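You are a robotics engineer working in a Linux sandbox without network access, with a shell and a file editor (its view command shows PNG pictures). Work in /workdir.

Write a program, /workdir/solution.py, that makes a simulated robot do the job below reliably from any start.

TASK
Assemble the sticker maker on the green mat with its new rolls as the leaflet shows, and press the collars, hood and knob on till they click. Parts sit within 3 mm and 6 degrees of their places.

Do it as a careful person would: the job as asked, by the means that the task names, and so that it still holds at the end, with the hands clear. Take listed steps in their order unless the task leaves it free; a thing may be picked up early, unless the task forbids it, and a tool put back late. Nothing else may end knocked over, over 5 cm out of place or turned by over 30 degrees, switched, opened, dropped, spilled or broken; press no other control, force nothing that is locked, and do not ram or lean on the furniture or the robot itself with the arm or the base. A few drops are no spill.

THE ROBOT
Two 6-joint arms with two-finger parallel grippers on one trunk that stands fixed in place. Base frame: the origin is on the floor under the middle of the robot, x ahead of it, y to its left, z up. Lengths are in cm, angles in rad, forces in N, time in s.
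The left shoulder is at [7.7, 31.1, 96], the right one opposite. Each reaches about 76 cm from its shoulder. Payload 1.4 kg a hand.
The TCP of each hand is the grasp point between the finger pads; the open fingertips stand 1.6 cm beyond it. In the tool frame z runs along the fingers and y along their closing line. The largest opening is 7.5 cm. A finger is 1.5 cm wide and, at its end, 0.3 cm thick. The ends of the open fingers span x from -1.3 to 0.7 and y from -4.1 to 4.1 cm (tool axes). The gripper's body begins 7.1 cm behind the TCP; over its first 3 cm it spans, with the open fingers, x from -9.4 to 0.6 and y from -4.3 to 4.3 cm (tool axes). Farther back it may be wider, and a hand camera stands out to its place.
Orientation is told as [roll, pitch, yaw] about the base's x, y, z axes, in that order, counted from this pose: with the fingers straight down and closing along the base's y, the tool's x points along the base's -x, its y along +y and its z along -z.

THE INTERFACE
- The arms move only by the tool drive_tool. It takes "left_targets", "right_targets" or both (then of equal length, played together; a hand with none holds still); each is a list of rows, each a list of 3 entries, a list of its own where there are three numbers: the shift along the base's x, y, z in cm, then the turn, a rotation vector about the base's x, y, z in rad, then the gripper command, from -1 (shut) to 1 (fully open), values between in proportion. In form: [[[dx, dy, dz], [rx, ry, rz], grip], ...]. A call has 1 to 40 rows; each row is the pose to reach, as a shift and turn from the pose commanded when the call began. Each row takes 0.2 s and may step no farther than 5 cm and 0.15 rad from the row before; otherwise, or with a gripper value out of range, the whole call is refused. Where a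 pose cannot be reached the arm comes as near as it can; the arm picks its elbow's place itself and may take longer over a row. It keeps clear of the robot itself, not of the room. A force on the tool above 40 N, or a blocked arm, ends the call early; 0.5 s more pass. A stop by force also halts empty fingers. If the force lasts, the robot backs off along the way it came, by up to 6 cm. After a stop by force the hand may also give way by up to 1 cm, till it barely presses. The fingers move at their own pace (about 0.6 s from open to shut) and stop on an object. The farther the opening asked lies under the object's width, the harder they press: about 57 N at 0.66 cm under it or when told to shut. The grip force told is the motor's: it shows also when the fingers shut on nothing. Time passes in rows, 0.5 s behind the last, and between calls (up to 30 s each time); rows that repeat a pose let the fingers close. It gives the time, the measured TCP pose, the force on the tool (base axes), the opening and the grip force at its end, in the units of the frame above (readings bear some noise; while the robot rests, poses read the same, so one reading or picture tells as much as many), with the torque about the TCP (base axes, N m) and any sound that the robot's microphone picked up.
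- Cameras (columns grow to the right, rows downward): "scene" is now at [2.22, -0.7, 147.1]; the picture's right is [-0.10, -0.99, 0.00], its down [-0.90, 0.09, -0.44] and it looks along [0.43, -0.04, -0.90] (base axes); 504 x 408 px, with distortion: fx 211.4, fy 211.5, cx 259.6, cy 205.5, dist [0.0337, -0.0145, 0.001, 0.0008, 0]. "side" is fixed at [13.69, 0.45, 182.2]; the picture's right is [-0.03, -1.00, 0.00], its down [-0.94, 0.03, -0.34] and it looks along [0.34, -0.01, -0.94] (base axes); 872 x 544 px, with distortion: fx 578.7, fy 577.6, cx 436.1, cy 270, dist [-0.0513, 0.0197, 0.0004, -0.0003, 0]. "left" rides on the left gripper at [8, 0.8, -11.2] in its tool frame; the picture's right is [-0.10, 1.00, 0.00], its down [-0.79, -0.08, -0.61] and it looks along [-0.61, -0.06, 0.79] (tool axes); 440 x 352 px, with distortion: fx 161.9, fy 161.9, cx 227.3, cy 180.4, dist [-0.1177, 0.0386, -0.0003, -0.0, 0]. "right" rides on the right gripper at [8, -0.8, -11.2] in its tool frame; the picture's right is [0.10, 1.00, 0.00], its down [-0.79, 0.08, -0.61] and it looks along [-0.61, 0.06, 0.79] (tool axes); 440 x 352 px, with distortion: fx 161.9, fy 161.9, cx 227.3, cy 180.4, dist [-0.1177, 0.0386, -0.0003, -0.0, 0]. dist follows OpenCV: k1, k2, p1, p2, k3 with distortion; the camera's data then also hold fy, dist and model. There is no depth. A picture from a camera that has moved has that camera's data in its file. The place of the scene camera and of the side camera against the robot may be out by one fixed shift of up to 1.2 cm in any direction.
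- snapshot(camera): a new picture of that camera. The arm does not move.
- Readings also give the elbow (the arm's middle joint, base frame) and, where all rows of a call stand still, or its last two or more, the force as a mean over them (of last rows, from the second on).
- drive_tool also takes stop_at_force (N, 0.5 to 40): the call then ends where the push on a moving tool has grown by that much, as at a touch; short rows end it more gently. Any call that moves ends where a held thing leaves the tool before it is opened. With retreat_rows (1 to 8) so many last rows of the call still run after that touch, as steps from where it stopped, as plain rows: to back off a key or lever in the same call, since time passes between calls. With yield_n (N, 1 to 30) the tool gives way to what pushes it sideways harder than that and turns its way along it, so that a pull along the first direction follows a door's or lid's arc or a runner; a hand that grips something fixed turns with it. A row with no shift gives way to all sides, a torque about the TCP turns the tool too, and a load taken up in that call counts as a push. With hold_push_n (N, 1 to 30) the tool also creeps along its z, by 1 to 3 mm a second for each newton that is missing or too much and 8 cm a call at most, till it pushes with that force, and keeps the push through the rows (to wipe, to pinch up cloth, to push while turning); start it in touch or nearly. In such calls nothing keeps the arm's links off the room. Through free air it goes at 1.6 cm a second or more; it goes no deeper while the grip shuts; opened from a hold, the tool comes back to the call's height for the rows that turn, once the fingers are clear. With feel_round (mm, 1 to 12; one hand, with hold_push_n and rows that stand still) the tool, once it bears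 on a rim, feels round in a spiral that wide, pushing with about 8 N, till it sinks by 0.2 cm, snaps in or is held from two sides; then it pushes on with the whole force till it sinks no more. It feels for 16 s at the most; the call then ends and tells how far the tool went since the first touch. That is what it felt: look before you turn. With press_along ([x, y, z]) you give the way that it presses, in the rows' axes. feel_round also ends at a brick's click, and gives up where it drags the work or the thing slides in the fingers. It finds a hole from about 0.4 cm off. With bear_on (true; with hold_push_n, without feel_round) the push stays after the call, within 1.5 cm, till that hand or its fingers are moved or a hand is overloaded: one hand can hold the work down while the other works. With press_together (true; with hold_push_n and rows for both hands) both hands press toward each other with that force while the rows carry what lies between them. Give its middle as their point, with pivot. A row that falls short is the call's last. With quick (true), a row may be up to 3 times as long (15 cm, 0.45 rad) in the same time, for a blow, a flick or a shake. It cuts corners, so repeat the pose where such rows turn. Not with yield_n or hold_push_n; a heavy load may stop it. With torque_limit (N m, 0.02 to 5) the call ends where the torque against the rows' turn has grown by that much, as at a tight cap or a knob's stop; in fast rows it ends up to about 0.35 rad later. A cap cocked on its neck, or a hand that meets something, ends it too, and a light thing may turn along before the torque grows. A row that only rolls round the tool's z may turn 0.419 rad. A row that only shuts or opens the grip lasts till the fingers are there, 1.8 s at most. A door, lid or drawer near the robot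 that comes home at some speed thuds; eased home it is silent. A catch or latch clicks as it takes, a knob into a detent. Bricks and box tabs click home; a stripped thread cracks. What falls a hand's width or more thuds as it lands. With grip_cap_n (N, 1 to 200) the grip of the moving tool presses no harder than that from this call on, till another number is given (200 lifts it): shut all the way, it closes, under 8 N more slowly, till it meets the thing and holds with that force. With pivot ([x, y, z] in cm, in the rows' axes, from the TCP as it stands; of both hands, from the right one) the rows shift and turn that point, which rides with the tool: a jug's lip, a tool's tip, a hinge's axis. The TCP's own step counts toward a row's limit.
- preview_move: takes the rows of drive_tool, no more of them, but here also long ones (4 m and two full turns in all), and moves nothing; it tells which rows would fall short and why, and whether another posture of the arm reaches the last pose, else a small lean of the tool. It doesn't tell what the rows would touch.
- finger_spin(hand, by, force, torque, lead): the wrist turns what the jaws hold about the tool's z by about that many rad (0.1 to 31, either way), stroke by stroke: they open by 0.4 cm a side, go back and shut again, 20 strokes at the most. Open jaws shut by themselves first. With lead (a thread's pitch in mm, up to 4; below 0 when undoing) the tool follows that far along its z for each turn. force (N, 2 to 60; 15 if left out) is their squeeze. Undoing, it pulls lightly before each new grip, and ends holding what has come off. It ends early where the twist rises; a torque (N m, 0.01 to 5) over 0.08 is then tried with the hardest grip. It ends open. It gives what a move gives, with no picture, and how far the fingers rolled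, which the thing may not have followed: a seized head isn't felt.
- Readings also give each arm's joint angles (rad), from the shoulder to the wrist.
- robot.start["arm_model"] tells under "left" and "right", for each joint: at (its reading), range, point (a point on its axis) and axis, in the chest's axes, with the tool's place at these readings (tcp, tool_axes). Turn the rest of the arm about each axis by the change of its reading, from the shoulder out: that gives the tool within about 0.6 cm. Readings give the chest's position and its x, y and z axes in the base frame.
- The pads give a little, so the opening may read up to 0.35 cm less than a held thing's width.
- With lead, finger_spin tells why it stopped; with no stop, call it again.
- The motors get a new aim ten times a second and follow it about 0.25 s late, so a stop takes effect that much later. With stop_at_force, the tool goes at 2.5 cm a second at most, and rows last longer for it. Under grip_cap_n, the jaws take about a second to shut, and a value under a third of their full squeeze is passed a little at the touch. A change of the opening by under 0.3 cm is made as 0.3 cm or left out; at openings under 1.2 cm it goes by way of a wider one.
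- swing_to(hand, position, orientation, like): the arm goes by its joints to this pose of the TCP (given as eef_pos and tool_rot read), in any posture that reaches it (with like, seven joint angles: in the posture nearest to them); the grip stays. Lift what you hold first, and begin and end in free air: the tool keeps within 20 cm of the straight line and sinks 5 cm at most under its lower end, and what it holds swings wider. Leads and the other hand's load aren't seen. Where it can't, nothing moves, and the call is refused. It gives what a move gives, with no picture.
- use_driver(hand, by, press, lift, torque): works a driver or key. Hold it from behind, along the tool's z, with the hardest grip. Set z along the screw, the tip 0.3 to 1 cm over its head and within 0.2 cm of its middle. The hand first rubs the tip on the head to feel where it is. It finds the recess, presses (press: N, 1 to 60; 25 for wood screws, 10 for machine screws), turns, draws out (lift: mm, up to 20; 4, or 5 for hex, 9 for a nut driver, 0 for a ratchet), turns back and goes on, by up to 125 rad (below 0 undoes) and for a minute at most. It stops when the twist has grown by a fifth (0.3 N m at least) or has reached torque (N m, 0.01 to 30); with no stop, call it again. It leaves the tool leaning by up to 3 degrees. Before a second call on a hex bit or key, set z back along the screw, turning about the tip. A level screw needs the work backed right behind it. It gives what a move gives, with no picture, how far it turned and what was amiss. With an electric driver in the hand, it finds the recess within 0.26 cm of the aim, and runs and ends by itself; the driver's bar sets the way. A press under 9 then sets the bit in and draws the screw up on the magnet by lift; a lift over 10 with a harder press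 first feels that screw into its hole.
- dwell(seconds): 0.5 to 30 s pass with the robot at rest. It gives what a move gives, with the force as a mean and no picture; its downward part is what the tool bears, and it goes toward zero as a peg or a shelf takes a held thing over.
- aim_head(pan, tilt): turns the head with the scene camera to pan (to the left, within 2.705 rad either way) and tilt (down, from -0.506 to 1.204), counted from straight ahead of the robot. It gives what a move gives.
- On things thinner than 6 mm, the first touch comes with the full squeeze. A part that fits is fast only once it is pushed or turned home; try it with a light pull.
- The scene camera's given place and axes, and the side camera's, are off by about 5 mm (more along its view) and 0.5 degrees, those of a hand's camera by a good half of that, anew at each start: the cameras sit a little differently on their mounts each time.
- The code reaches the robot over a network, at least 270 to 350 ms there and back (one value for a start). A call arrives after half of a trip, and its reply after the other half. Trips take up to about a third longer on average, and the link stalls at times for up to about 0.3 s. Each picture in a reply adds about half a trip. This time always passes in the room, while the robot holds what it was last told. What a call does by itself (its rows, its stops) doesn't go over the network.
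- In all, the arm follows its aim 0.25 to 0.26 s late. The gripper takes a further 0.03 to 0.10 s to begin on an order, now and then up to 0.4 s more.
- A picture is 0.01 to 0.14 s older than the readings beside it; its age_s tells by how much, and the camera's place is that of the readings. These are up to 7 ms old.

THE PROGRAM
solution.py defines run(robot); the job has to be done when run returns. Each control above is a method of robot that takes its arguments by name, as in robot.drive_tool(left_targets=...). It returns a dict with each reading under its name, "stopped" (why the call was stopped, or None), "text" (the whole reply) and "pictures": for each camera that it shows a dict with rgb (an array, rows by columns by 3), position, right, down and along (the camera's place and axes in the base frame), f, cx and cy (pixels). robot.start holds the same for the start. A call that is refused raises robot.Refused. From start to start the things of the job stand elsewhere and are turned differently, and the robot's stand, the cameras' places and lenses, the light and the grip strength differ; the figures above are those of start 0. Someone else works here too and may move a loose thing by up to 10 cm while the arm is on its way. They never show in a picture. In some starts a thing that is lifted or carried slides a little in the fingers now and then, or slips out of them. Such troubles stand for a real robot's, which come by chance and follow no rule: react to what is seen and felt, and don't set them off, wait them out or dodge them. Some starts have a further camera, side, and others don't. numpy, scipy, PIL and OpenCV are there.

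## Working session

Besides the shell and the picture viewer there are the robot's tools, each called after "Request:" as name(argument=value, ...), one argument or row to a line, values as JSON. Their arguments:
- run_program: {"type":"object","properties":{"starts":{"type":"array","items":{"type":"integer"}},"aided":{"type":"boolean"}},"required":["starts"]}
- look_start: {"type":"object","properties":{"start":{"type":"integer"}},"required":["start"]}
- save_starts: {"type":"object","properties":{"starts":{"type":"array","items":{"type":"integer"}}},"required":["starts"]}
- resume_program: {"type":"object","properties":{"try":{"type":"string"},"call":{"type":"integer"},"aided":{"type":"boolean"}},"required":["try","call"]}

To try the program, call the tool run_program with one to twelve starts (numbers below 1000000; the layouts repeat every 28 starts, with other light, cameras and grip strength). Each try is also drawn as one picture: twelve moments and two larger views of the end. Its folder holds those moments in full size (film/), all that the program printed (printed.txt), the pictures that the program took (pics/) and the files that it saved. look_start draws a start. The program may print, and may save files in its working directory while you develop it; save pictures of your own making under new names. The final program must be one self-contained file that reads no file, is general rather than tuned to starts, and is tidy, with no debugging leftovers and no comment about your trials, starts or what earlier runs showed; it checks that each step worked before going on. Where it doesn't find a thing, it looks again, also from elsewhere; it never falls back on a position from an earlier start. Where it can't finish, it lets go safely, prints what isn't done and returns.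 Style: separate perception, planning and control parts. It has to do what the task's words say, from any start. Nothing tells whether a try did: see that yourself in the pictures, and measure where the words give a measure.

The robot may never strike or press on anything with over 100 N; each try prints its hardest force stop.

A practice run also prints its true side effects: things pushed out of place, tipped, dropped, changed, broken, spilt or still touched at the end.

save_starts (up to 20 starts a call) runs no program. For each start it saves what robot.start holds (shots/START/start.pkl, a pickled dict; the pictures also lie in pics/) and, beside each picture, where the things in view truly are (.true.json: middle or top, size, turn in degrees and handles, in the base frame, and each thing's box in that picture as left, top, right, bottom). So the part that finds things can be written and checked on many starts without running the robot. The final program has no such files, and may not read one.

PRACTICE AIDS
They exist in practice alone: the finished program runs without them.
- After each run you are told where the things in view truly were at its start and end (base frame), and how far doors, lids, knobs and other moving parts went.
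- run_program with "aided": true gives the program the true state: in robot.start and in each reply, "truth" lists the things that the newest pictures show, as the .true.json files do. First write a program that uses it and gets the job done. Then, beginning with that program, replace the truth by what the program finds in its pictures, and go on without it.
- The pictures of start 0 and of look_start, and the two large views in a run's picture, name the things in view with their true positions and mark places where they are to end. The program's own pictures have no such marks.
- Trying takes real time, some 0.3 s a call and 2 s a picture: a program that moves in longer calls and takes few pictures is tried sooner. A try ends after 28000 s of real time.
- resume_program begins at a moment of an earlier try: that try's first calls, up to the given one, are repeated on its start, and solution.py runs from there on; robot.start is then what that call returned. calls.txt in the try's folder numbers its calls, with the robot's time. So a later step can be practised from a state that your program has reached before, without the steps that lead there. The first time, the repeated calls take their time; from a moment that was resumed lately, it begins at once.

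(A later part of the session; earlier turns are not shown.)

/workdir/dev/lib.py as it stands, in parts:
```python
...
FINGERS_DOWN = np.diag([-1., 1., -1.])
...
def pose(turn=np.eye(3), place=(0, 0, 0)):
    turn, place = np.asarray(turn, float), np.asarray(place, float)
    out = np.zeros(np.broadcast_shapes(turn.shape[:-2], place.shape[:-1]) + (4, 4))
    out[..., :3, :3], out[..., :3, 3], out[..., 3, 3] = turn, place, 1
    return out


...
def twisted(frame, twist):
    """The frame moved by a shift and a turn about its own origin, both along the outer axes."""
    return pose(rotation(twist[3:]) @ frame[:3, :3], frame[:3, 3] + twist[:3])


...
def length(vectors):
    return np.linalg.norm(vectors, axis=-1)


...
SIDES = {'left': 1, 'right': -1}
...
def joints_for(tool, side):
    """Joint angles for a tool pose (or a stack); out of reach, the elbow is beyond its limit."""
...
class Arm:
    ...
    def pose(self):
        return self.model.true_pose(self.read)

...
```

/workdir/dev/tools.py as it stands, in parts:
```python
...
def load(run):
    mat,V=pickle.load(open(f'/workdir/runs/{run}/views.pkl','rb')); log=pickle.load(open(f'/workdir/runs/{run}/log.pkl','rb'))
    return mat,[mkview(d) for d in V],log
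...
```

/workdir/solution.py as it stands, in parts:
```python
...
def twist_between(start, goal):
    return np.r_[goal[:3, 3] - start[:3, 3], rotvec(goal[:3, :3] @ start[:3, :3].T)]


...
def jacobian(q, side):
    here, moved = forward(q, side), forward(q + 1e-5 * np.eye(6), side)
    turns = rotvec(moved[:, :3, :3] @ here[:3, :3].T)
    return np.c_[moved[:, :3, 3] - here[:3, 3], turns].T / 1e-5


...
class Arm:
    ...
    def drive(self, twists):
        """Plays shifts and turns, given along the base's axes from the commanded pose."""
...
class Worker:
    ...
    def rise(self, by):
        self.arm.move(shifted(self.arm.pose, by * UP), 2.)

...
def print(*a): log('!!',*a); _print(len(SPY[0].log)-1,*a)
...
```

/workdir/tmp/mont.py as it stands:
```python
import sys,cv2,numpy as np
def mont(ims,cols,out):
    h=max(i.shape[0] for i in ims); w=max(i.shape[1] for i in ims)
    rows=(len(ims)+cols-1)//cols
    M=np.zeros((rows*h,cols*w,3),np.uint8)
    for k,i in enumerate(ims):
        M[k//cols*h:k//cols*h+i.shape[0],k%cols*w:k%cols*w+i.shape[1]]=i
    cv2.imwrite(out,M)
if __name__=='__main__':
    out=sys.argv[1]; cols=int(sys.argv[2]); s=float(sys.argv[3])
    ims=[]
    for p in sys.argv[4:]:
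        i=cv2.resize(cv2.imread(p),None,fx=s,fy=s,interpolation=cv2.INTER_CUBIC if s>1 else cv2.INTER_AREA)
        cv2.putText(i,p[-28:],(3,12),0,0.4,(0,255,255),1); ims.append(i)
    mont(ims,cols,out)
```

```bash
cd /workdir; cat src/70_skills.py
```

```text
# =============================================================================================
# Control: looking, picking, setting down and fitting
# =============================================================================================

# Viewpoints of the left hand as target x, y and yaw; the right hand's are mirrored.
SURVEYS = ([(-7, 27, 0), (9, 27, 0), (0, 32, 1.2), (0, 14, -1.2), (10, 6, -.4), (-8, 4, -.4), (-2, -2, -1.5)],
           [(-15, 36, .8), (2, 40, .3), (17, 34, .2), (18, 16, -.2), (17, 0, -.5), (2, 12, 0), (-15, 14, -1.2),
            (-15, -2, -1.2)])
PARKED = np.array([24., 47., 98.])
PRESS_FORCES = (7, 13, 19, 25, 31)
# Where a part is aimed in turn, from where its pin is seen, until it goes on.
PECKS = [(0, 0)] * 3 + [(.02 * k ** .7 * np.cos(2.4 * k), .02 * k ** .7 * np.sin(2.4 * k)) for k in range(2, 17)]


class Load:
    """A held part, with its pose in the tool's frame and the fingers' opening on it."""

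    def __init__(self, part, frame, hold, width):
        self.part, self.frame, self.width = part, frame, width
        self.origin, self.hold_width, self.tried = part.frame, hold.width, False

    @property
    def hold(self):
        return Hold(inverse(self.frame), self.hold_width, 0)


def between_pads(kind, held, hold):
    """The held pose with a small part's axis squared to the pads and centred between them."""
    if kind in LARGE:
        return held
    gripped = UP * apply(hold.frame, .8 * UP)[2]
    turn = turn_onto(held[:3, 2], unit(held[:3, 2] * [1, 0, 1])) @ held[:3, :3]
    return pose(turn, apply(held, gripped) * [1, 0, 1] - turn @ gripped)


class Worker:
    """Works with one hand at a time, while the other waits at its side of the table."""

    def __init__(self, robot):
        self.robot, self.scene = robot, Scene()
        self.arms = [Arm(robot, name) for name in SIDES]
        self.arm = self.load = None

    # ---- Moving about ----

    def balls(self):
        opening = max(self.arm.width, (self.arm.grip + 1) * FULL_OPENING / 2)
        balls = gripper_balls(round(opening, 1), self.arm.side)
        return np.r_[balls, part_balls(self.load.part.kind, self.load.frame)] if self.load else balls

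    def travel(self, goal):
        """Goes to a pose over the top of things, by a higher way if one falls short; tells if it got there."""
        lowest = 4. if self.load else 11.
        return any(self.arm.swing(safe_route(self.arm, goal, self.balls(), self.scene.hazards(), lowest + more))
                   for more in (0, 4, 8))

    def go_above(self, tool, least):
        if not self.travel(raised(tool, self.balls(), self.scene.obstacles(), least)):
            self.arm.shunned.append(tool)
            raise Mishap('the %s hand does not get where it should' % self.arm.name)

    def rise(self, by):
        self.arm.move(shifted(self.arm.pose, by * UP), 2.)

    def park(self):
        if self.arm:
            self.travel(self.arm.model.from_base @ pose(tool_turn(0), PARKED * [1, self.arm.side, 1]))
            self.arm = None

    def use(self, arm):
        if arm is not self.arm:
            self.park()
            self.arm = arm

    # ---- Looking ----

    def picture(self):
        held = [(self.load.part.shape, self.arm.pose @ self.load.frame)] if self.load else []
        return self.arm.look(self.scene.things() + held)

    def look(self):
        """Takes a picture, and checks the held part and the loose ones against it."""
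        view = self.picture()
        if self.load:
            self.check_load(view)
            opaque = [solid for solid in self.load.part.shape if solid is not HOOD_SHELL]
            view.blocked |= silhouette(view, [(opaque, self.tool_in(view) @ self.load.frame)])
        if view.on_grid:
            self.scene.add(view)
        return view

    def tool_in(self, view):
        return view.frame @ inverse(self.arm.mount)

    def check_grip(self):
        if self.load and self.arm.width < self.load.width - min(.4, .6 * self.load.width):
            part, self.load = self.load.part, None
            self.scene.lose(part, self.arm.pose[:3, 3])
            raise Mishap('the %s slipped out of the fingers' % part.kind)

    def check_load(self, view):
        """Follows the held part if it has slid in the fingers."""
        self.check_grip()
        slide = slide_in_hand(self.load.part.kind, self.load.frame, view, self.arm.mount, self.scene.things())
        if slide.any():
            print('The %s has slid in the fingers.' % self.load.part.kind)
            self.load.frame = shifted(self.load.frame, slide)
        self.note('inhand', slide, self.load, view)

    def note(self, *facts):
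        pass

    def look_at(self, target, yaw, far):
        tool = viewpoint(self.arm, np.asarray(target, float), yaw, far, self.balls(), self.scene.hazards())
        return self.look() if tool is not None and self.travel(tool) else None

    def survey(self, arm, targets):
        self.use(arm)
        arm.aim_opening(FULL_OPENING)
        views = [self.look_at([x, y * arm.side, 0], yaw * arm.side, 26) for x, y, yaw in targets]
        return [view for view in views if view]

    def look_around(self, point, far):
        """Pictures of a place from three directions, with the nearer hand unless one holds a part."""
        def offset(arm):
            return point[:2] - apply(arm.model.from_base, shoulder(arm.side))[:2]

        if not self.load:
            self.use(min(self.arms, key=lambda arm: length(offset(arm)) - 4 * (arm is self.arm)))
            self.arm.aim_opening(FULL_OPENING)
        bearing = np.arctan2(*offset(self.arm)[::-1])
        for turn in (-.7, 0, .7):
            self.look_at(np.r_[point[:2], 1.], bearing + turn, far)

    def find(self, part):
        """Looks for a lost part where it last was, and then all over the table from ever new places."""
        part.searches += 1
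        if part.last_seen is not None:
            self.look_around(part.last_seen, 26)
        searches = [] if self.load else [(arm, targets) for targets in SURVEYS[::-1] for arm in self.arms]
        while not self.scene.find(part):
            if not searches:
                return False
            self.survey(*searches.pop(0))
        part.searches = 0
        return True

    def inspect(self, part):
        """A closer look at a part that leans or lies."""
        self.look_around(apply(part.frame, middle_of(part.kind)), 17)
        if not self.scene.find(part) and part.frame is not None:
            self.scene.lose(part)

    def refit(self, part, view):
        """Brings a resting part's pose up to date from a close picture; tells how far that moved it."""
        if part.lost:
            raise Mishap('the %s has been moved' % part.kind)
        views, before = [view], part.frame
        if view.on_grid and not is_upright(before):
            earlier = [(v, v.blocked) for v in self.scene.views[part.valid_from:-1]]
            views += [v for v, _ in closest_sights(earlier, before[:3, 3], 3)]
        is_base = part is self.scene.base
        shape, others = self.scene.outline(part), self.scene.beside(part)
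        near, wide = (refined(shape, before, views, others, reaches) for reaches in ((2, 1.5, 1.5), (5, 4, 3, 2, 1.5, 1.5)))
        fit = wide if wide.support > near.support + .03 else near
        self.note('refit', part, twist_between(before, fit.frame), fit, view)
        if fit.count < (100 if is_base else 6):
            raise Mishap('the %s is not to be seen from here' % part.kind)
        if fit.support < (.27 if self.scene.faint(part) else .38) * (1 if view.on_grid else .7):
            self.scene.lose(part)
            raise Mishap('the %s is not where it was' % part.kind)
        if not is_base or fit.count > 200:
            part.frame = fit.frame
        return length(part.frame[:3, 3] - before[:3, 3])

    # ---- Handling ----

    def pick(self, part, leg):
        arm, hold = leg.arm, leg.hold
        self.use(arm)
        spin = inverse(part.frame) @ leg.take
        arm.aim_opening(hold.width + 2 * FINGER_GAP)
        self.go_above(leg.take @ hold.frame, 3.5)
        if self.refit(part, self.look()) > 1:
            raise Mishap('the %s has shifted' % part.kind)
        arm.move(shifted(part.frame @ spin @ hold.frame, 2.5 * UP), 2.)
        self.refit(part, self.look())
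        arm.settle(shifted(part.frame @ spin @ hold.frame, 1.2 * UP), .15, 2)
        arm.settle(part.frame @ spin @ hold.frame, .12, 3)
        self.refit(part, self.look())
        left = arm.settle(part.frame @ spin @ hold.frame, .15, 2)
        self.note('grasp', twist_between(arm.pose, part.frame @ spin @ hold.frame))
        if left > .5:
            raise Mishap('the hand does not get to the %s' % part.kind)
        arm.set_opening(0)
        if not max(hold.width - .55, .03) < arm.width < hold.width + .3:
            self.scene.lose(part)
            raise Mishap('the fingers did not shut on the %s' % part.kind)
        view = self.picture()
        rest = refined(self.scene.outline(part), part.frame, [view], self.scene.things(part)).frame
        held = between_pads(part.kind, inverse(self.tool_in(view)) @ rest @ spin, hold)
        self.note('held', twist_between(inverse(hold.frame), held), twist_between(inverse(self.tool_in(view)) @ rest @ spin, held), arm.width)
        self.load = Load(part, held, hold, arm.width)
        part.frame, part.held = None, True
        self.rise(2.5)
        self.look()

    def tool_for(self, frame, height=0.):
        """The tool's pose that has the held part by this height above a pose."""
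        return shifted(frame, height * UP) @ inverse(self.load.frame)

    def let_go(self):
        width, self.load = self.load.hold_width, None
        self.arm.set_opening(width + 2 * FINGER_GAP)
        self.rise(5.)

    def put_down(self, frame):
        part, arm = self.load.part, self.arm
        self.go_above(self.tool_for(frame), 1.5)
        self.look()
        arm.settle(self.tool_for(frame, .7), .15, 3)
        self.look()
        arm.settle(self.tool_for(frame, .35), .15, 2)
        arm.move(self.tool_for(frame, -.15), .2)
        rest = arm.pose @ self.load.frame
        axis = UP if tilt_of(frame) < 1 else unit(rest[:3, 2] * [1, 1, 0])
        turn = turn_onto(rest[:3, 2], axis) @ rest[:3, :3] if part.kind in ROUND else frame[:3, :3]
        spot = apply(rest, middle_of(part.kind) * (tilt_of(frame) > 1))[:2]
        self.scene.set_down(part, rested(part.kind, turn[None], spot[None], [])[0])
        self.let_go()
        self.refit(part, self.look())

    def offset_from(self, frame):
        """How far the held part lies beside a pose, and how high above it."""
        offset = (self.arm.pose @ self.load.frame)[:3, 3] - frame[:3, 3]
        return length(offset[:2]), offset[2]

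    def sink_to(self, frame, height):
        self.arm.steer(self.tool_for(frame), max(self.offset_from(frame)[1] - height, 0))

    def press(self, forces, clicks=np.inf):
        """Pushes down ever harder, until there are more clicks than these, and eases off."""
        arm, lead = self.arm, np.zeros(6)
        point = (arm.pose @ self.load.frame)[:3, 3]
        with suppress(Stopped):  # a stop ends the push by itself
            for goal in [arm.lead_for(force, point) for force in forces]:
                arm.drive(np.outer([.33, .66, 1, 1], goal - lead))
                lead = goal
                self.note('press', arm.clicks)
                if arm.clicks > clicks:
                    break
            arm.drive(np.outer([.33, .66, 1, 1], -lead))

    def thread(self, step, seat):
        """Gets the held part's bore over its pin in short pecks; the seat is given in the base's frame."""
        arm, base = self.arm, self.scene.base
        for number, aside in enumerate(PECKS):
            if arm.settle(self.tool_for(base.frame @ seat, step.clear + 1.1), .15, 3) > .7:
                raise Mishap('the hand does not get to the place of the %s' % step.kind)
            if number % 3 == 0:
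                self.refit(base, self.look())
            aim = shifted(base.frame @ seat, np.r_[aside, 0])
            for height in (step.clear + .65, step.clear + .25):
                self.sink_to(aim, height)
            self.note('hover', twist_between(base.frame @ seat, arm.pose @ self.load.frame))
            self.sink_to(aim, step.entry - .45)
            self.note('touch', twist_between(base.frame @ seat, arm.pose @ self.load.frame))
            beside, height = self.offset_from(aim)
            if height > step.entry - .25 and beside < .2:
                self.press([3])
                self.note('pushed', twist_between(base.frame @ seat, arm.pose @ self.load.frame))
                beside, height = self.offset_from(aim)
            self.check_grip()
            if height < step.entry - .25 and beside < .3:
                return
            self.rise(1.2 + step.clear - step.entry)
        raise Mishap('the %s does not go onto its place' % step.kind)

    def lower_onto(self, step, seat):
        for height in np.linspace(self.offset_from(seat)[1], 0, int(step.entry / 1.3) + 2)[1:]:
            self.sink_to(seat, height)
        self.note('lowered', twist_between(seat, self.arm.pose @ self.load.frame))

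    def leave_on(self, step):
        self.load.part.seat, self.load.part.held = step.seat, False
        self.let_go()

    def click_home(self, step, seat):
        """Presses a threaded part until its click is heard; tells whether it was."""
        clicks = self.arm.clicks
        for _ in range(3):
            self.lower_onto(step, seat)
            self.press(PRESS_FORCES, clicks)
            self.note('pressed', twist_between(seat, self.arm.pose @ self.load.frame))
            if self.arm.clicks > clicks:
                self.leave_on(step)
                return True
            self.look()
        return False

    def slide_home(self, step, seat):
        """Takes a threaded part down and lets go; tells whether it is seen to sit."""
        arm, load = self.arm, self.load
        for force in (3, 7, 11):
            self.lower_onto(step, seat)
            if self.offset_from(seat)[1] > .15:
                self.press([force])
            self.note('pressed', twist_between(seat, self.arm.pose @ self.load.frame))
            self.leave_on(step)
            gap = self.gap_under(load.part, self.look())
            if gap < .25:
                return True
            arm.settle(shifted(seat, gap * UP) @ inverse(load.frame), .12, 4)
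            arm.set_opening(0)
            self.load, load.part.seat, load.part.held = load, None, True
            self.check_grip()
        return False

    def fit(self, step, seat):
        """Puts the held part on its seat, which is given in the base's frame."""
        base = self.scene.base
        self.go_above(self.tool_for(base.frame @ seat), step.clear + 1.5)
        if self.refit(base, self.look()) > 1:
            raise Mishap('the base has shifted')
        self.load.tried = True
        self.thread(step, seat)
        if not (self.click_home if step.clicks else self.slide_home)(step, base.frame @ seat):
            raise Mishap('the %s does not go home' % step.kind)

    def gap_under(self, part, view):
        """How high a part is seen to stand above its seat."""
        seat = self.scene.frame_of(part)
        others = [thing for thing in self.scene.things(part) if thing[0] is not SHAPES['hood']]
        fits = [fit_edges(part.shape, shifted(seat, gap * UP), [view], [.07, .07, .3, .02, .02, .02], others, (4, 3, 2, 1.5, 1.5))
                for gap in (0, .6, 1.2, 1.8, 2.4, 3.)]
        fit = max(fits, key=lambda fit: fit.support + .1 * (fit is fits[0]))
        self.note('seated', part, twist_between(seat, fit.frame), fit, view, [round(f.support, 2) for f in fits])
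        if fit.support < .25:
            self.scene.lose(part)
            raise Mishap('the %s does not sit in its place' % part.kind)
        return fit.frame[2, 3] - seat[2, 3]

    def set_aside(self):
        """Puts the held part down on a free spot of the mat, at worst just as it hangs in the fingers."""
        part, here = self.load.part, self.arm.pose @ self.load.frame
        frames, costs = relay_poses(self.scene, part, here[:3, 3], False)
        choices = [lookalikes(part.kind, frame) for frame in [self.load.origin, *frames]]
        costs = np.repeat([3., *costs], [len(choice) for choice in choices])
        frame = plan_held(self.scene, part, np.concatenate(choices), self.arm, self.load.hold, costs)
        if frame is None:
            turns = about(2, np.radians([0, -30, 30])) @ here[:3, :3]
            frames, costs = free_poses(part.kind, turns, self.scene.things() + self.scene.furniture, 20, 4., here[:3, 3])
            frame = plan_held(self.scene, part, frames, self.arm, self.load.hold, costs) if len(frames) else None
        self.put_down(self.load.origin if frame is None else frame)

    def recover(self):
        """Gets the hand clear after a mishap, with the part still in it if it has not slipped out."""
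        if self.arm is None:
            return
        self.arm.shunned.append(self.arm.pose)
        for _ in range(3):
            try:
                self.check_grip()
                if not self.load and self.arm.grip < -.99:
                    self.arm.set_opening(max(self.arm.width, 1.) + 2 * FINGER_GAP)
                self.arm.move(raised(self.arm.pose, self.balls(), self.scene.obstacles(), 1.), 2.)
                return
            except Mishap as mishap:
                print('Note: %s.' % mishap)


# =============================================================================================
# Control: the job
# =============================================================================================

class Assembler(Worker):

    def find_table(self):
        """Parks the hands, finds the mat and surveys what lies on and around it."""
        for arm in self.arms:
            arm.swing([pose(tool_turn(0), PARKED * [1, arm.side, 1])])
        for aim in (None, (0, 1.1), (.3, 1.), (-.3, 1.)):
            if aim:
                self.robot.aim_head(pan=aim[0], tilt=aim[1])
            mat, greenness = find_mat(View(self.robot.snapshot(camera='scene')['pictures']['scene']))
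            if greenness > .35:
                break
        else:
            raise Impasse('the green mat is not to be seen')
        self.scene = Scene()
        self.scene.furniture.append(([TRUNK], inverse(mat)))
        for arm in self.arms:
            arm.model = ArmModel(arm.side, mat)
        for arm in self.arms:
            views = self.survey(arm, SURVEYS[0])
            arm.mount = fit_mount(arm.told_mount, views, arm.width)[0]
        leaflet = find_leaflet(self.scene.views)
        self.scene.furniture += [leaflet] if leaflet else []
        for part in self.scene.parts:
            self.scene.find(part)
        return True

    def find_lost(self, needed):
        """Looks for the lost parts. The job can go on without those that it does not need yet."""
        for part in self.scene.parts:
            if part.lost and not part.searches:
                self.find(part)
        for kind in ('base', needed):
            parts = [part for part in self.scene.parts if part.kind == kind and part.seat is None]
            while all(part.lost for part in parts) and not self.find(parts[0]):
                if self.load:
                    self.set_aside()
                elif parts[0].searches > 2:
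                    raise Impasse('the %s is not to be found' % kind)

    def seat_base(self):
        """Moves the base if it overhangs the mat or lies too far off to work on."""
        self.find_lost('base')
        if self.load:
            self.set_aside()
            return False
        goals, costs = base_goals(self.scene, self.arms)
        leg = plan_leg(self.scene, self.scene.base, goals, self.arms, costs) if len(goals) else None
        if leg:
            self.note('leg', self.scene.base, leg)
            self.pick(self.scene.base, leg)
            self.put_down(leg.put)
        return True

    def advance(self, step):
        """One carry toward a step; tells whether that has done it."""
        scene = self.scene
        if scene.fitted(step):
            return True
        self.find_lost(step.kind)
        if self.load:
            goals = lookalikes(step.kind, scene.base.frame @ step.seat)
            put = None if self.load.tried else plan_held(scene, self.load.part, goals, self.arm, self.load.hold)
            if put is None:
                self.set_aside()
                return False
        else:
            parts = [part for part in scene.parts if part.kind == step.kind and part.frame is not None]
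            goals = lookalikes(step.kind, scene.base.frame @ step.seat)
            legs = [(plan_leg(scene, part, goals, self.arms), part) for part in parts]
            if not any(leg for leg, _ in legs):
                raise Impasse('there is no way to take the %s to its place' % step.kind)
            leg, part = min([pair for pair in legs if pair[0]], key=lambda pair: pair[0].cost)
            if not is_upright(part.frame) and part.inspected != part.valid_from:
                part.inspected = part.valid_from
                self.inspect(part)
                return False
            self.note('leg', part, leg)
            seat = inverse(scene.base.frame) @ leg.put
            self.pick(part, leg)
            if not leg.last:
                self.put_down(leg.put)
                return False
            if scene.base.lost:
                raise Mishap('the base has been moved')
            put = scene.base.frame @ seat
        self.fit(step, inverse(scene.base.frame) @ put)
        return True

    def persist(self, action, *arguments):
        """Repeats an action until it is done, getting over mishaps."""
        for _ in range(14):
            try:
                if action(*arguments):
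                    return
            except Mishap as mishap:
                print('Note: %s.' % mishap)
                self.recover()
        raise Impasse('too much went amiss')

    def assemble(self):
        self.persist(self.find_table)
        self.persist(self.seat_base)
        for step in STEPS:
            self.persist(self.advance, step)

    def withdraw(self):
        """Sets down what the hand may still hold, and takes the hand clear."""
        if self.load:
            self.set_aside()
        self.park()
        return True


def run(robot):
    assembler = Assembler(robot)
    for stage in (assembler.assemble, lambda: assembler.persist(assembler.withdraw)):
        try:
            stage()
        except Impasse as impasse:
            print('Cannot go on: %s.' % impasse)
    undone = [step.kind for step in STEPS if not assembler.scene.fitted(step)]
    print('Not fitted: %s.' % ', '.join(undone) if undone else 'The sticker maker is assembled.')
```

```bash
cd /workdir; cat dev/xb.sh dev/x_head.py dev/x1.py; cat dev/lg.sh; head -60 runs/025_start0/log.txt
```

```text
#!/bin/bash
# xb.sh RUN CALL script
(cat /workdir/runs/$1/solution.py; echo; echo "RUN,CALL='$1',$2"; cat /workdir/dev/x_head.py $3) > /workdir/solution.py

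class Break(BaseException): pass
class Replay:
    def __init__(s,robot,log,n): s.r=robot; s.L=log; s.n=n; s.i=0; s.start=log[0][2]; s.Refused=robot.Refused; s.live=False
    def __getattr__(s,name):
        def f(**k):
            if s.i<s.n:
                s.i+=1; assert s.L[s.i][0]==name,(s.i,name); return s.L[s.i][2]
            if not s.live: s.live=True; raise Break()
            return getattr(s.r,name)(**k)
        return f
def run(robot):
    L=pickle.load(open('/workdir/runs/%s/log.pkl'%RUN,'rb'))
    SPY[0]=robot=Spy(Replay(robot,L,CALL)); a=Dev(robot); ME.append(a)
    try: a.assemble()
    except Break: pass
    try: experiment(a)
    except Exception: print(traceback.format_exc()[-900:])
    finally: del robot.log[1:CALL]; robot.save()
def experiment(w):
    arm,base=w.arm,w.scene.base; part=w.load.part
    step=min([s for s in STEPS if s.kind==part.kind],key=lambda s:length((base.frame@s.seat)[:2,3]-(arm.pose@w.load.frame)[:2,3]))
    here=arm.pose@w.load.frame; seat=pose(about(2,yaw_of(here)),(base.frame@step.seat)[:3,3])
    if part.kind in('guide','hood'): seat=min(lookalikes(part.kind,base.frame@step.seat),key=lambda f:length(twist_between(f,here)))
    rng=np.random.default_rng(0); res={}
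    def off(): return twist_between(seat,arm.pose@w.load.frame)[:3]*10
    def rose(a,n,per,down):
        k=np.arange(1,n+1); r=a*np.sin(2*np.pi*k/per); th=k*np.pi/per*.76+rng.uniform(0,6)
        rows=np.zeros((n+2,6)); rows[:n,0]=r*np.cos(th); rows[:n,1]=r*np.sin(th); rows[:,2]=-down*np.minimum(np.arange(1,n+3)/2,1); return rows
    def spiral(a,n,per,down):
        k=np.arange(1,n+1); r=a*np.minimum(k/3,1)*(1-.7*k/n); th=2*np.pi*k/per
        rows=np.zeros((n+2,6)); rows[:n,0]=r*np.cos(th); rows[:n,1]=r*np.sin(th); rows[:,2]=-down*np.minimum(np.arange(1,n+3)/2,1); return rows
    S={'rose4':lambda:rose(.4,24,6,.3),'rose7':lambda:rose(.7,24,6,.3),'rose10':lambda:rose(1.,24,8,.3),'spi4':lambda:spiral(.4,24,6,.3),'spi7':lambda:spiral(.7,24,6,.3),'rose7d':lambda:rose(.7,24,6,.8)}
    for it in range(N):
        for name,f in S.items():
            arm.settle(w.tool_for(seat,step.clear+1.1),.15,3)
            if name=='rose4': w.look()
            aim=shifted(seat,np.r_[rng.normal(0,.1,2),0])
            for h in (step.clear+.65,step.clear+.25,step.entry-.45): w.sink_to(aim,h)
            o0=off(); first=o0[2]<10*step.entry-2.5
            if not first: arm.drive(f())
            o=off(); ok=o[2]<10*step.entry-2.5 and length(o[:2])<4
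            log(name,o0.round(1),o.round(1),first,ok); res.setdefault(name,[]).append('-' if first else 'Y' if ok else 'n')
            w.rise(max(step.clear+1.-o[2]/10,.5))
    for k,v in res.items(): print(k,''.join(v))
    w.refit(base,w.look())
N=12
#!/bin/bash
# lg.sh RUN a b [exclude-regex]
awk -v a=$2 -v b=$3 '$1>=a && $1<=b && $2!="dwell" && $2!="short"' /workdir/runs/$1/log.txt | grep -vE "${4:-ZZZ}" | sed 's/  */ /g' | cut -c1-150
  32 LEG base right c10.2 w0.6 take y14 p38 [ 7.23 -2.11] t0 put y29 p38 [2. 0.] t0 
  34    refit base [-0.1 -0.1 0.0 | 0.0 -0.0 -0.2] 0.64 n684  
  36    refit base [0.0 0.0 0.0 | 0.0 -0.0 0.0] 0.62 n679  
  39    refit base [0.0 0.0 0.0 | 0.0 -0.0 0.0] 0.56 n593  
  39    grasp [0.1 1.3 1.0 | -0.1 0.1 0.1]
  41    held [-1.1 -0.1 -0.5 | 0.2 0.0 -0.1] [0.0 0.0 0.0 | 0.0 0.0 0.0] 0.52
  43    inhand  w0.52 T(0.5 -0.2 0.5 t2/2) 
  45    inhand  w0.52 T(0.3 0.4 0.2 t2/2) 
  47    inhand  w0.52 T(-0.1 -0.4 -0.1 t0/0) 
  51    refit base [-0.8 -1.0 0.0 | 0.1 0.0 -0.2] 0.66 n604  
  51 LEG roller right c6.0 w2.0 take y23 p35 [-15.08  -2.62] t0 put y58 p35 [3.17 1.  ] t0 
  53    refit roller [-0.1 0.0 0.0 | -0.0 -0.0 0.0] 0.87 n74 T(-0.1 0.1 -0.0 t0/0) 
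  55    refit roller [0.2 0.1 0.0 | -0.0 -0.0 -0.1] 0.76 n72 T(-0.3 0.1 -0.0 t0/0) 
  58    refit roller [0.2 0.1 0.0 | 0.0 0.0 -0.1] 0.90 n70 T(-0.5 -0.0 -0.0 t0/0) 
  58    grasp [0.5 0.8 1.8 | 0.1 -0.0 -0.2]
  60    held [-1.8 -0.0 -1.3 | 0.3 0.1 0.4] [0.0 0.1 0.0 | -0.1 0.0 0.1] 1.83
  62    inhand  w1.83 T(-0.4 -0.1 0.0 t1/1) 
  64    inhand  w1.83 T(-0.2 -0.6 0.3 t1/1) 
  64    refit base [0.2 0.3 0.0 | 0.0 -0.0 -0.0] 0.72 n599  
  66    inhand  w1.83 T(-1.0 -0.3 0.5 t0/0) 
  66    refit base [0.0 -0.1 0.0 | 0.0 -0.0 0.0] 0.69 n620  
  68    hover [-1.4 0.0 39.0 | -0.1 0.4 0.1]
  69    touch [1.0 2.1 33.4 | 0.3 -0.3 -0.2]
  73    hover [1.8 0.6 45.9 | 0.0 -0.5 0.2]
  74    touch [2.4 1.1 34.1 | 0.2 -0.8 0.1]
  79    hover [2.7 1.4 46.0 | 0.3 -0.5 -0.1]
  80    touch [0.2 0.5 33.6 | 0.4 -0.2 -0.1]
  81    press 0 [0.4, 0.0, 4.6]
  82    pushed [-0.2 2.3 34.4 | 0.5 -0.2 0.0]
  86    inhand  w1.83 T(-0.8 -0.5 0.4 t0/0) 
  86    refit base [-0.0 -0.1 0.0 | 0.0 0.0 -0.0] 0.67 n623  
  88    hover [0.2 -1.0 39.8 | -0.4 -0.1 -0.3]
  89    touch [2.6 1.1 36.6 | 0.0 -0.7 -0.0]
  95    hover [-0.5 1.5 45.1 | 0.3 -0.1 0.0]
  96    touch [1.2 1.8 33.2 | 0.4 -0.2 -0.0]
  97    press 0 [0.6, 0.6, -0.2]
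  98    pushed [0.5 1.5 25.0 | 0.1 -0.1 0.2]
 101    lowered [0.6 1.4 2.6 | 0.1 -0.2 0.0]
 102    press 0 [-0.9, -0.6, 3.6]
 103    pressed [0.7 1.3 0.1 | 0.2 -0.1 0.1]
 106    seated roller [0.2 -0.1 -0.4 | 0.2 0.0 -0.0] 0.81 n49 T(-0.2 0.1 0.3 t0/0)  [0.81, 0.5, 0.51, 0.44, 0.42, 0.34]
 106 LEG roller left c13.5 w2.0 take y-9 p40 [13.16 20.93] t0 put y-30 p40 [-12.   6.] t0 relay
 109    refit roller [-0.1 -0.2 -0.0 | 0.0 -0.0 2.4] 0.81 n71 T(-0.4 -0.1 0.1 t0/0) 
 111    refit roller [-0.0 -0.1 -0.0 | -0.0 0.0 -1.3] 0.79 n70 T(-0.4 -0.0 0.1 t0/0) 
 115    refit roller [-0.0 0.1 -0.0 | -0.0 0.0 -2.3] 0.79 n68 T(-0.3 -0.1 0.1 t0/0) 
 117    grasp [0.8 0.4 0.7 | 0.1 -0.1 -0.5]
 119    held [-0.9 -0.0 -0.3 | 0.4 -0.0 0.5] [0.0 0.4 0.0 | 0.0 -0.0 -0.0] 1.88
 121    inhand  w1.88 T(-1.1 -0.1 0.8 t1/1) 
 123    inhand  w1.88 T(-0.8 -0.1 0.7 t1/1) 
 126    inhand  w1.88 T(-1.3 0.1 0.3 t1/0) 
 130    refit roller [0.6 -0.0 0.0 | 0.0 -0.0 0.1] 0.72 n72 T(-0.5 0.3 -0.0 t0/0) 
 130 LEG roller right c7.3 w2.0 take y40 p40 [-11.85   5.87] t0 put y78 p40 [ 3.14 -1.09] t0 
 133    refit roller [-0.0 0.1 -0.0 | 0.0 -0.0 0.0] 0.92 n72 T(-0.5 0.2 -0.0 t0/0) 
 135    refit roller [0.1 0.1 0.0 | -0.0 0.0 -0.0] 0.91 n71 T(-0.6 0.1 -0.0 t0/0) 
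 139    refit roller [-0.0 0.0 0.0 | 0.0 0.0 0.0] 0.87 n69 T(-0.6 0.1 -0.0 t0/0) 
 139    grasp [0.8 0.1 0.5 | 0.1 -0.1 -0.0]
 141    held [-1.1 0.0 0.2 | 0.0 -0.1 0.0] [0.0 -0.2 0.0 | 0.0 -0.0 -0.0] 1.88
 143    inhand  w1.88 T(-0.4 0.1 0.4 t1/1) 
 147    inhand  w1.88 T(-0.2 -0.4 0.7 t1/1) OFFGRID
 147    refit base [0.1 0.1 -0.0 | 0.0 -0.0 0.1] 0.68 n680  OFFGRID
```

View /workdir/start0/pics/000_side.png

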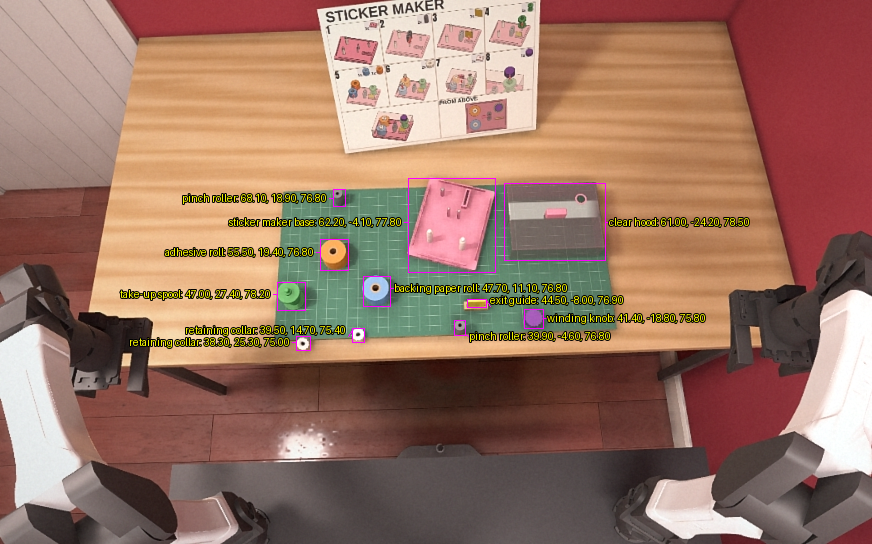

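```bash
cd /workdir/dev; cat t42.py | head -40; cat spy.py; sed -n 1,30p tools.py; ls
```

```text
from tools import *
run=sys.argv[1]; log=pickle.load(open(f'/workdir/runs/{run}/log.pkl','rb'))
for c in range(int(sys.argv[2]),int(sys.argv[3])+1):
    n,k,r=log[c]
    if n!='drive_tool': print(c,n); continue
    a=[a for a in SIDES if a+'_targets' in k][0]; t=k[a+'_targets']
    print(c,a[0],len(t),np.array(t[-1][0]),np.degrees(t[-1][1]).round(1),'->',np.array(r[a+'_eef_pos']),np.degrees(r[a+'_tool_rot']).round(1),'F',r[a+'_wrist_force'],'q',np.delete(r[a+'_joint angles'],2),[l[:60] for l in r['text'].split('\n') if l.startswith('heard')],(r['stopped'] or '')[:60])
import pickle
np.set_printoptions(precision=2,suppress=True,linewidth=170)
class Spy:
    def __init__(s,robot):
        s.r=robot; s.start=robot.start; s.Refused=robot.Refused; s.log=[('start',{},robot.start)]; s.truth=robot.start.get('truth')
    def __getattr__(s,n):
        def f(**k):
            r=getattr(s.r,n)(**k); s.log.append((n,k,r))
            if r.get('truth'): s.truth=r['truth']
            return r
        return f
    def save(s): pickle.dump(s.log,open('log.pkl','wb'))
import pickle,glob,sys,os,time
sys.path.insert(0,'/workdir/tmp'); sys.path.insert(0,'/workdir/dev')
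from lib import *
from mont import mont
np.set_printoptions(precision=2,suppress=True,linewidth=170)
KIND={'sticker maker base':'base','adhesive roll':'adhesive roll','pinch roller':'roller','backing paper roll':'backing roll','take-up spool':'spool','exit guide':'guide','retaining collar':'collar','clear hood':'hood','winding knob':'knob'}
def mkview(d):
    v=View.__new__(View); v.__dict__.update(d); return v
def load(run):
    mat,V=pickle.load(open(f'/workdir/runs/{run}/views.pkl','rb')); log=pickle.load(open(f'/workdir/runs/{run}/log.pkl','rb'))
    return mat,[mkview(d) for d in V],log
def alltruth(log):
    out=[]
    for n,k,r in log[::-1]:
        for t in r.get('truth') or []:
            if not any(o['name']==t['name'] and (length(np.array(o['centre'])-t['centre'])<1 or KIND.get(t['name']) not in('roller','collar')) for o in out): out.append(t)
    return out
def draw(v,things,ctr,s=5,half=45,step=.12,col=(255,255,0)):
    c=np.round(v.project(np.array(ctr,float))).astype(int)-half
    im=cv2.warpAffine(np.ascontiguousarray(v.rgb[...,::-1]),np.array([[s,0,-c[0]*s],[0,s,-c[1]*s]],float),(2*half*s,2*half*s),flags=cv2.INTER_CUBIC)
    for shape,M in things:
        eye=apply(inverse(M),v.eye); P,_=edge_points(shape,eye,step); P=P[~hides(shape,P,eye)]
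        for p in (v.project(apply(M,P))-c)*s:
            if abs(p).max()<5000: cv2.circle(im,tuple(np.round(p).astype(int)),0,col,1)
    return im
RUNS=['010_start1','010_start9']+['011_start%d'%s for s in (0,4,5,12,13,14,15,17,18,20,25,27)]
def truth_mat(log,mat):
    m=[t for t in alltruth(log) if 'board' in t['name']]
    return flat_pose(*m[0]['centre'],np.radians(m[0]['yaw']+90)) if m else flat_pose(55,-2,74.9)
def truth_things(log,mat):
__pycache__
basex.pkl
build.py
cams1.pkl
cams2.pkl
cams3.pkl
camsL.pkl
colors.pkl
ed.py
ex.py
fit.py
grid.py
kin.py
lg.sh
lib.py
r_common.py
r_full.py
r_survey.py
r_sys.py
r_t1.py
r_t2.py
r_t3.py
r_t4.py
r_t5.py
r_x.py
slides.py
spy.py
t1.py
t10.py
t11.py
t12.py
t13.py
t14.py
t15.py
t16.py
t17.py
t2.py
t20.py
t21.py
t22.py
t23.py
t24.py
t25.py
t26.py
t27.py
t28.py
t29.py
t3.py
t30.py
t31.py
t32.py
t33.py
t34.py
t35.py
t36.py
t37.py
t38.py
t39.py
t4.py
t40.py
t41.py
t42.py
t43.py
t44.py
t45.py
t46.py
t47.py
t48.py
t49.py
t5.py
t50.py
t51.py
t52.py
t6.py
t7.py
t8.py
t9.py
tools.py
truth.py
vis.py
x1.py
x_head.py
xb.sh
```

```bash
cd /workdir/dev; cat > t53.py <<'E'
from tools import *
# joint response to small commands: commanded vs measured joint change
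D=[]
for run in sorted(glob.glob('/workdir/runs/024_*')):
    log=pickle.load(open(run+'/log.pkl','rb')); last={}
    for c,(n,k,r) in enumerate(log):
        if n=='snapshot' or 'left_eef_pos' not in r: continue
        cur={a:(pose(Rotation.from_euler('xyz',r[a+'_tool_rot']).as_matrix()@FINGERS_DOWN,r[a+'_eef_pos']),np.delete(r[a+'_joint angles'],2)) for a in SIDES}
        if n=='drive_tool':
            a=[a for a in SIDES if a+'_targets' in k][0]; t=k[a+'_targets']; tw=np.r_[t[-1][0],t[-1][1]]
            P0,q0=last[a]; s=SIDES[a]
            dq=joints_for(twisted(P0,tw),s)-joints_for(P0,s); dm=joints_for(cur[a][0],s)-joints_for(P0,s)
            D.append((run[-7:],c,s,len(t),tw,dq,dm,cur[a][1]-q0,q0,r['stopped']))
        last=cur
pickle.dump(D,open('/workdir/tmp/jr.pkl','wb'))
dq=np.array([d[5] for d in D]); dm=np.array([d[6] for d in D]); tw=np.array([d[4] for d in D])
ok=(length(tw[:,:3])<3)&(tw[:,2]>-.0)
ok=(length(tw[:,:3])<3)&(length(tw[:,3:])<.06)
im=np.full((800,1200,3),255,np.uint8)
for j in range(6):
    ox,oy=200+400*(j%3),200+400*(j//3); S=4500
    cv2.line(im,(ox-190,oy+190),(ox+190,oy-190),(200,200,200)); cv2.line(im,(ox-190,oy),(ox+190,oy),(200,200,200)); cv2.line(im,(ox,oy-190),(ox,oy+190),(200,200,200))
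    for i in np.flatnonzero(ok):
        if max(abs(dq[i,j]),abs(dm[i,j]))*S<195:
            same=np.sign(dm[i-1,j])==np.sign(dq[i,j])
            cv2.circle(im,(int(ox+dq[i,j]*S),int(oy-dm[i,j]*S)),1,(0,0,255) if same else (255,0,0),-1)
cv2.imwrite('/workdir/tmp/jr.png',im)
E
python t53.py
```

```text
(no output)
```

View /workdir/tmp/jr.png

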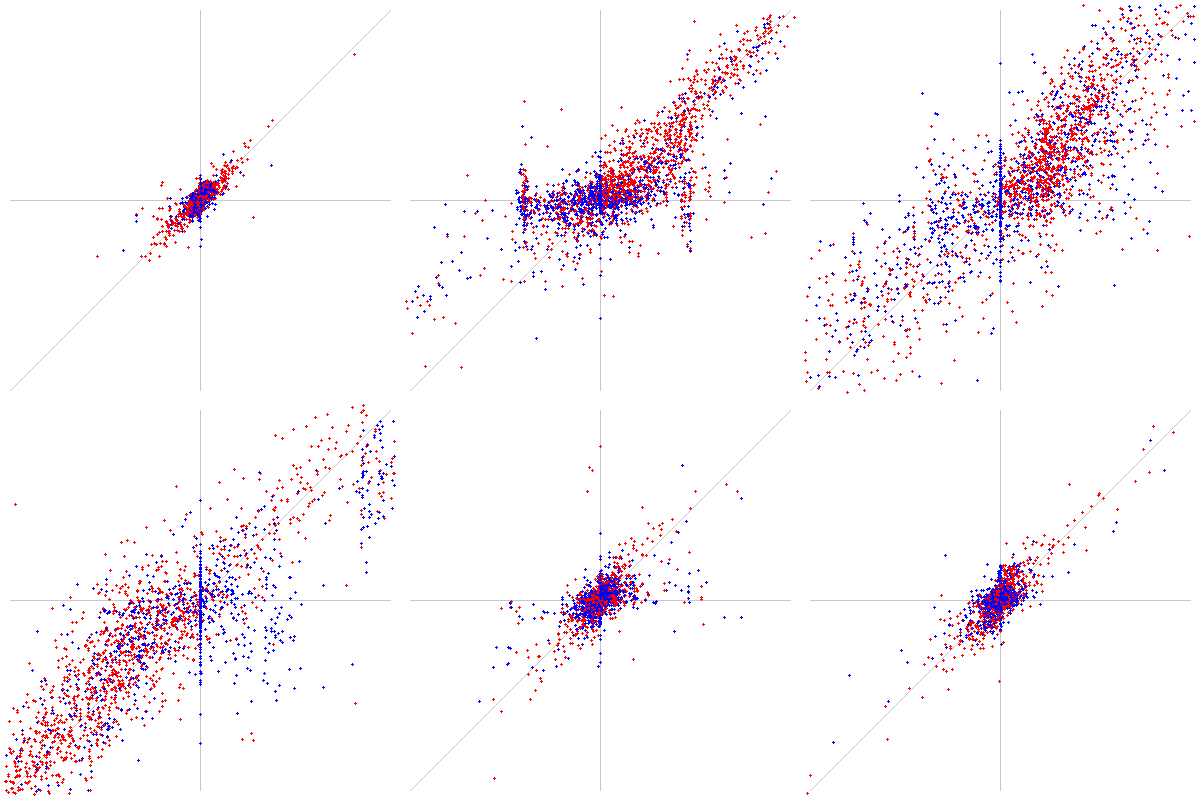

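```bash
cd /workdir/dev; grep -n "RUN,CALL" ../solution.py; cat > x2.py <<'E'
def experiment(w):
    arm=w.arm; rng=np.random.default_rng(0)
    w.rise(2.)
    q=joints_for(arm.read,arm.side); J=jacobian(q,arm.side); print('q',q)
    Z=np.array([0,0,1.,0,0,0])
    def P(): return twist_between(ref,arm.read)
    def updown(h,n,rest=2): return np.outer(np.r_[h/2,h,h,np.linspace(h,0,n+1)[1:],[0]*rest],Z)
    def degauss(a,n,per):
        k=np.arange(n); amp=np.r_[a*(1-k/n)*np.sin(2*np.pi*(k+.5)/per),0,0]
        return np.outer(amp,J@np.array([.5,.6,-.9,1,1,1]))
    S={'still':lambda:np.zeros((2,6)),
       'ud1.5/5':lambda:updown(1.5,5),'ud1.5/2':lambda:updown(1.5,2),'ud1.5/15':lambda:updown(1.5,15),'ud1.5/30':lambda:updown(1.5,30),'ud1.5/5r10':lambda:updown(1.5,5,10),
       'dg.02/4':lambda:degauss(.02,20,4),'dg.02/2':lambda:degauss(.02,20,2),'dg.01/4':lambda:degauss(.01,20,4)}
    ref=arm.read
    for name,f in S.items():
        out=[]
        for it in range(10):
            if name!='still':
                d=np.r_[rng.normal(0,.3,3),rng.normal(0,.01,3)]; arm.drive([d,d,0*d,0*d])
            arm.drive(f()); out.append(P())
        out=np.array(out); dq=out@np.linalg.inv(J).T
        print(name,'mean',out.mean(0)[:3]*10,'sd',out.std(0)[:3]*10,'q sd',dq.std(0)*1e3)
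        for o,d in zip(out,dq): log(name,o[:3]*10,d*1e3)
E
grep -o "RUN,CALL=.*" ../runs/025_start0/solution.py; ./xb.sh 024_start0 66 x2.py
```

```text
2151:RUN,CALL='024_start0',151
RUN,CALL='024_start0',151
```

```bash
cd /workdir/dev; ./xb.sh 024_start0 151 x2.py; ./lg.sh 024_start0 140 160
```

```text
 141 held [-1.1 0.0 0.2 | 0.0 -0.1 0.0] [0.0 -0.2 0.0 | 0.0 -0.0 -0.0] 1.88
 143 inhand w1.88 T(-0.4 0.1 0.4 t1/1) 
 147 inhand w1.88 T(-0.2 -0.4 0.7 t1/1) OFFGRID
 147 refit base [0.1 0.1 -0.0 | 0.0 -0.0 0.1] 0.68 n680 OFFGRID
 151 inhand w1.88 T(-0.4 -0.0 0.2 t1/0) 
 151 refit base [-0.2 -0.3 -0.0 | -0.0 -0.0 -0.1] 0.68 n653 
 153 hover [-2.1 -0.3 38.9 | -0.3 0.2 0.0]
 154 touch [2.8 1.5 38.5 | 0.2 -0.8 -0.0]
 159 hover [1.3 0.7 44.4 | 0.2 -0.4 0.0]
 160 touch [0.5 0.6 34.0 | 0.2 -0.3 0.1]
```

Request:
resume_program(
  try="024_start0",
  call=151,
  aided=true,
)

```text
start 0: the program ran to its end; ended at 847 s after 171 calls; force stops 0; side effects: sm nip1 is still touched; picture: runs/026_start0/film.png
truly, at the start (base frame, cm): sticker maker base middle [62.2, -4.1, 77.8], turned -16.0 degrees; adhesive roll middle [55.5, 19.4, 76.8], turned -180.0 degrees; pinch roller middle [39.9, -4.6, 76.8], turned -124.0 degrees; backing paper roll middle [47.7, 11.1, 76.8], turned -178.0 degrees; pinch roller middle [68.1, 18.9, 76.8], turned 40.0 degrees; take-up spool middle [47.0, 27.4, 78.2], turned -85.0 degrees; exit guide middle [44.5, -8.0, 76.9], turned -90.0 degrees; retaining collar middle [38.3, 25.3, 75.0], turned -49.0 degrees; retaining collar middle [39.5, 14.7, 75.4], turned 162.0 degrees; clear hood middle [61.0, -24.2, 78.5], turned -90.0 degrees; winding knob middle [41.4, -18.8, 75.8], turned -122.0 degrees
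truly, at the end (base frame, cm): sticker maker base middle [57.0, -2.0, 77.8], turned -2.0 degrees; adhesive roll middle [55.5, 19.4, 76.8], turned -180.0 degrees; pinch roller middle [58.2, -1.0, 77.8], turned -90.0 degrees; backing paper roll middle [47.7, 11.1, 76.8], turned -178.0 degrees; pinch roller middle [58.1, -3.4, 84.3], turned 54.0 degrees; take-up spool middle [47.0, 27.4, 78.2], turned -85.0 degrees; exit guide middle [44.5, -8.0, 76.9], turned -90.0 degrees; retaining collar middle [38.3, 25.3, 75.0], turned -49.0 degrees; retaining collar middle [39.5, 14.7, 75.4], turned 162.0 degrees; clear hood middle [61.0, -24.2, 78.5], turned -90.0 degrees; winding knob middle [41.4, -18.8, 75.8], turned -122.0 degrees; green project board middle [55.0, -2.0, 74.9], turned -90.0 degrees; sticker maker leaflet middle [91.9, -1.5, 87.3], turned -84.0 degrees
152 q [ 0.37  1.1   0.68  0.92  1.02 -0.97]
162 still mean [0.1  0.   0.18] sd [0.06 0.   0.1 ] q sd [0.04 0.57 1.44 0.9  0.02 0.05]
182 ud1.5/5 mean [-1.28 -0.83 -0.12] sd [0.71 0.46 1.63] q sd [0.91 4.67 8.92 5.63 2.63 1.65]
202 ud1.5/2 mean [-1.61 -0.94 -2.4 ] sd [0.83 0.45 2.05] q sd [1.1  5.45 7.52 5.05 2.33 2.93]
222 ud1.5/15 mean [-1.06 -0.67 -0.06] sd [0.33 0.33 1.39] q sd [ 0.56  5.56 11.59  8.05  2.54  1.05]
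242 ud1.5/30 mean [-1.23 -0.95 -0.75] sd [0.52 0.43 1.33] q sd [0.92 2.61 8.86 6.37 2.72 1.75]
262 ud1.5/5r10 mean [-1.05 -0.92 -0.65] sd [0.8  0.63 2.28] q sd [ 1.2   5.82 11.08  7.66  1.88  2.22]
282 dg.02/4 mean [ 0.05 -0.56  0.66] sd [0.93 0.7  2.79] q sd [ 0.76  3.11 11.06  6.34  1.35  1.5 ]
302 dg.02/2 mean [-0.53 -0.64 -0.15] sd [0.51 0.3  1.42] q sd [0.37 4.76 9.15 6.55 1.55 1.8 ]
322 dg.01/4 mean [-0.1  -0.45  1.27] sd [0.33 0.33 1.04] q sd [0.66 3.39 6.84 4.37 1.93 1.37]
```

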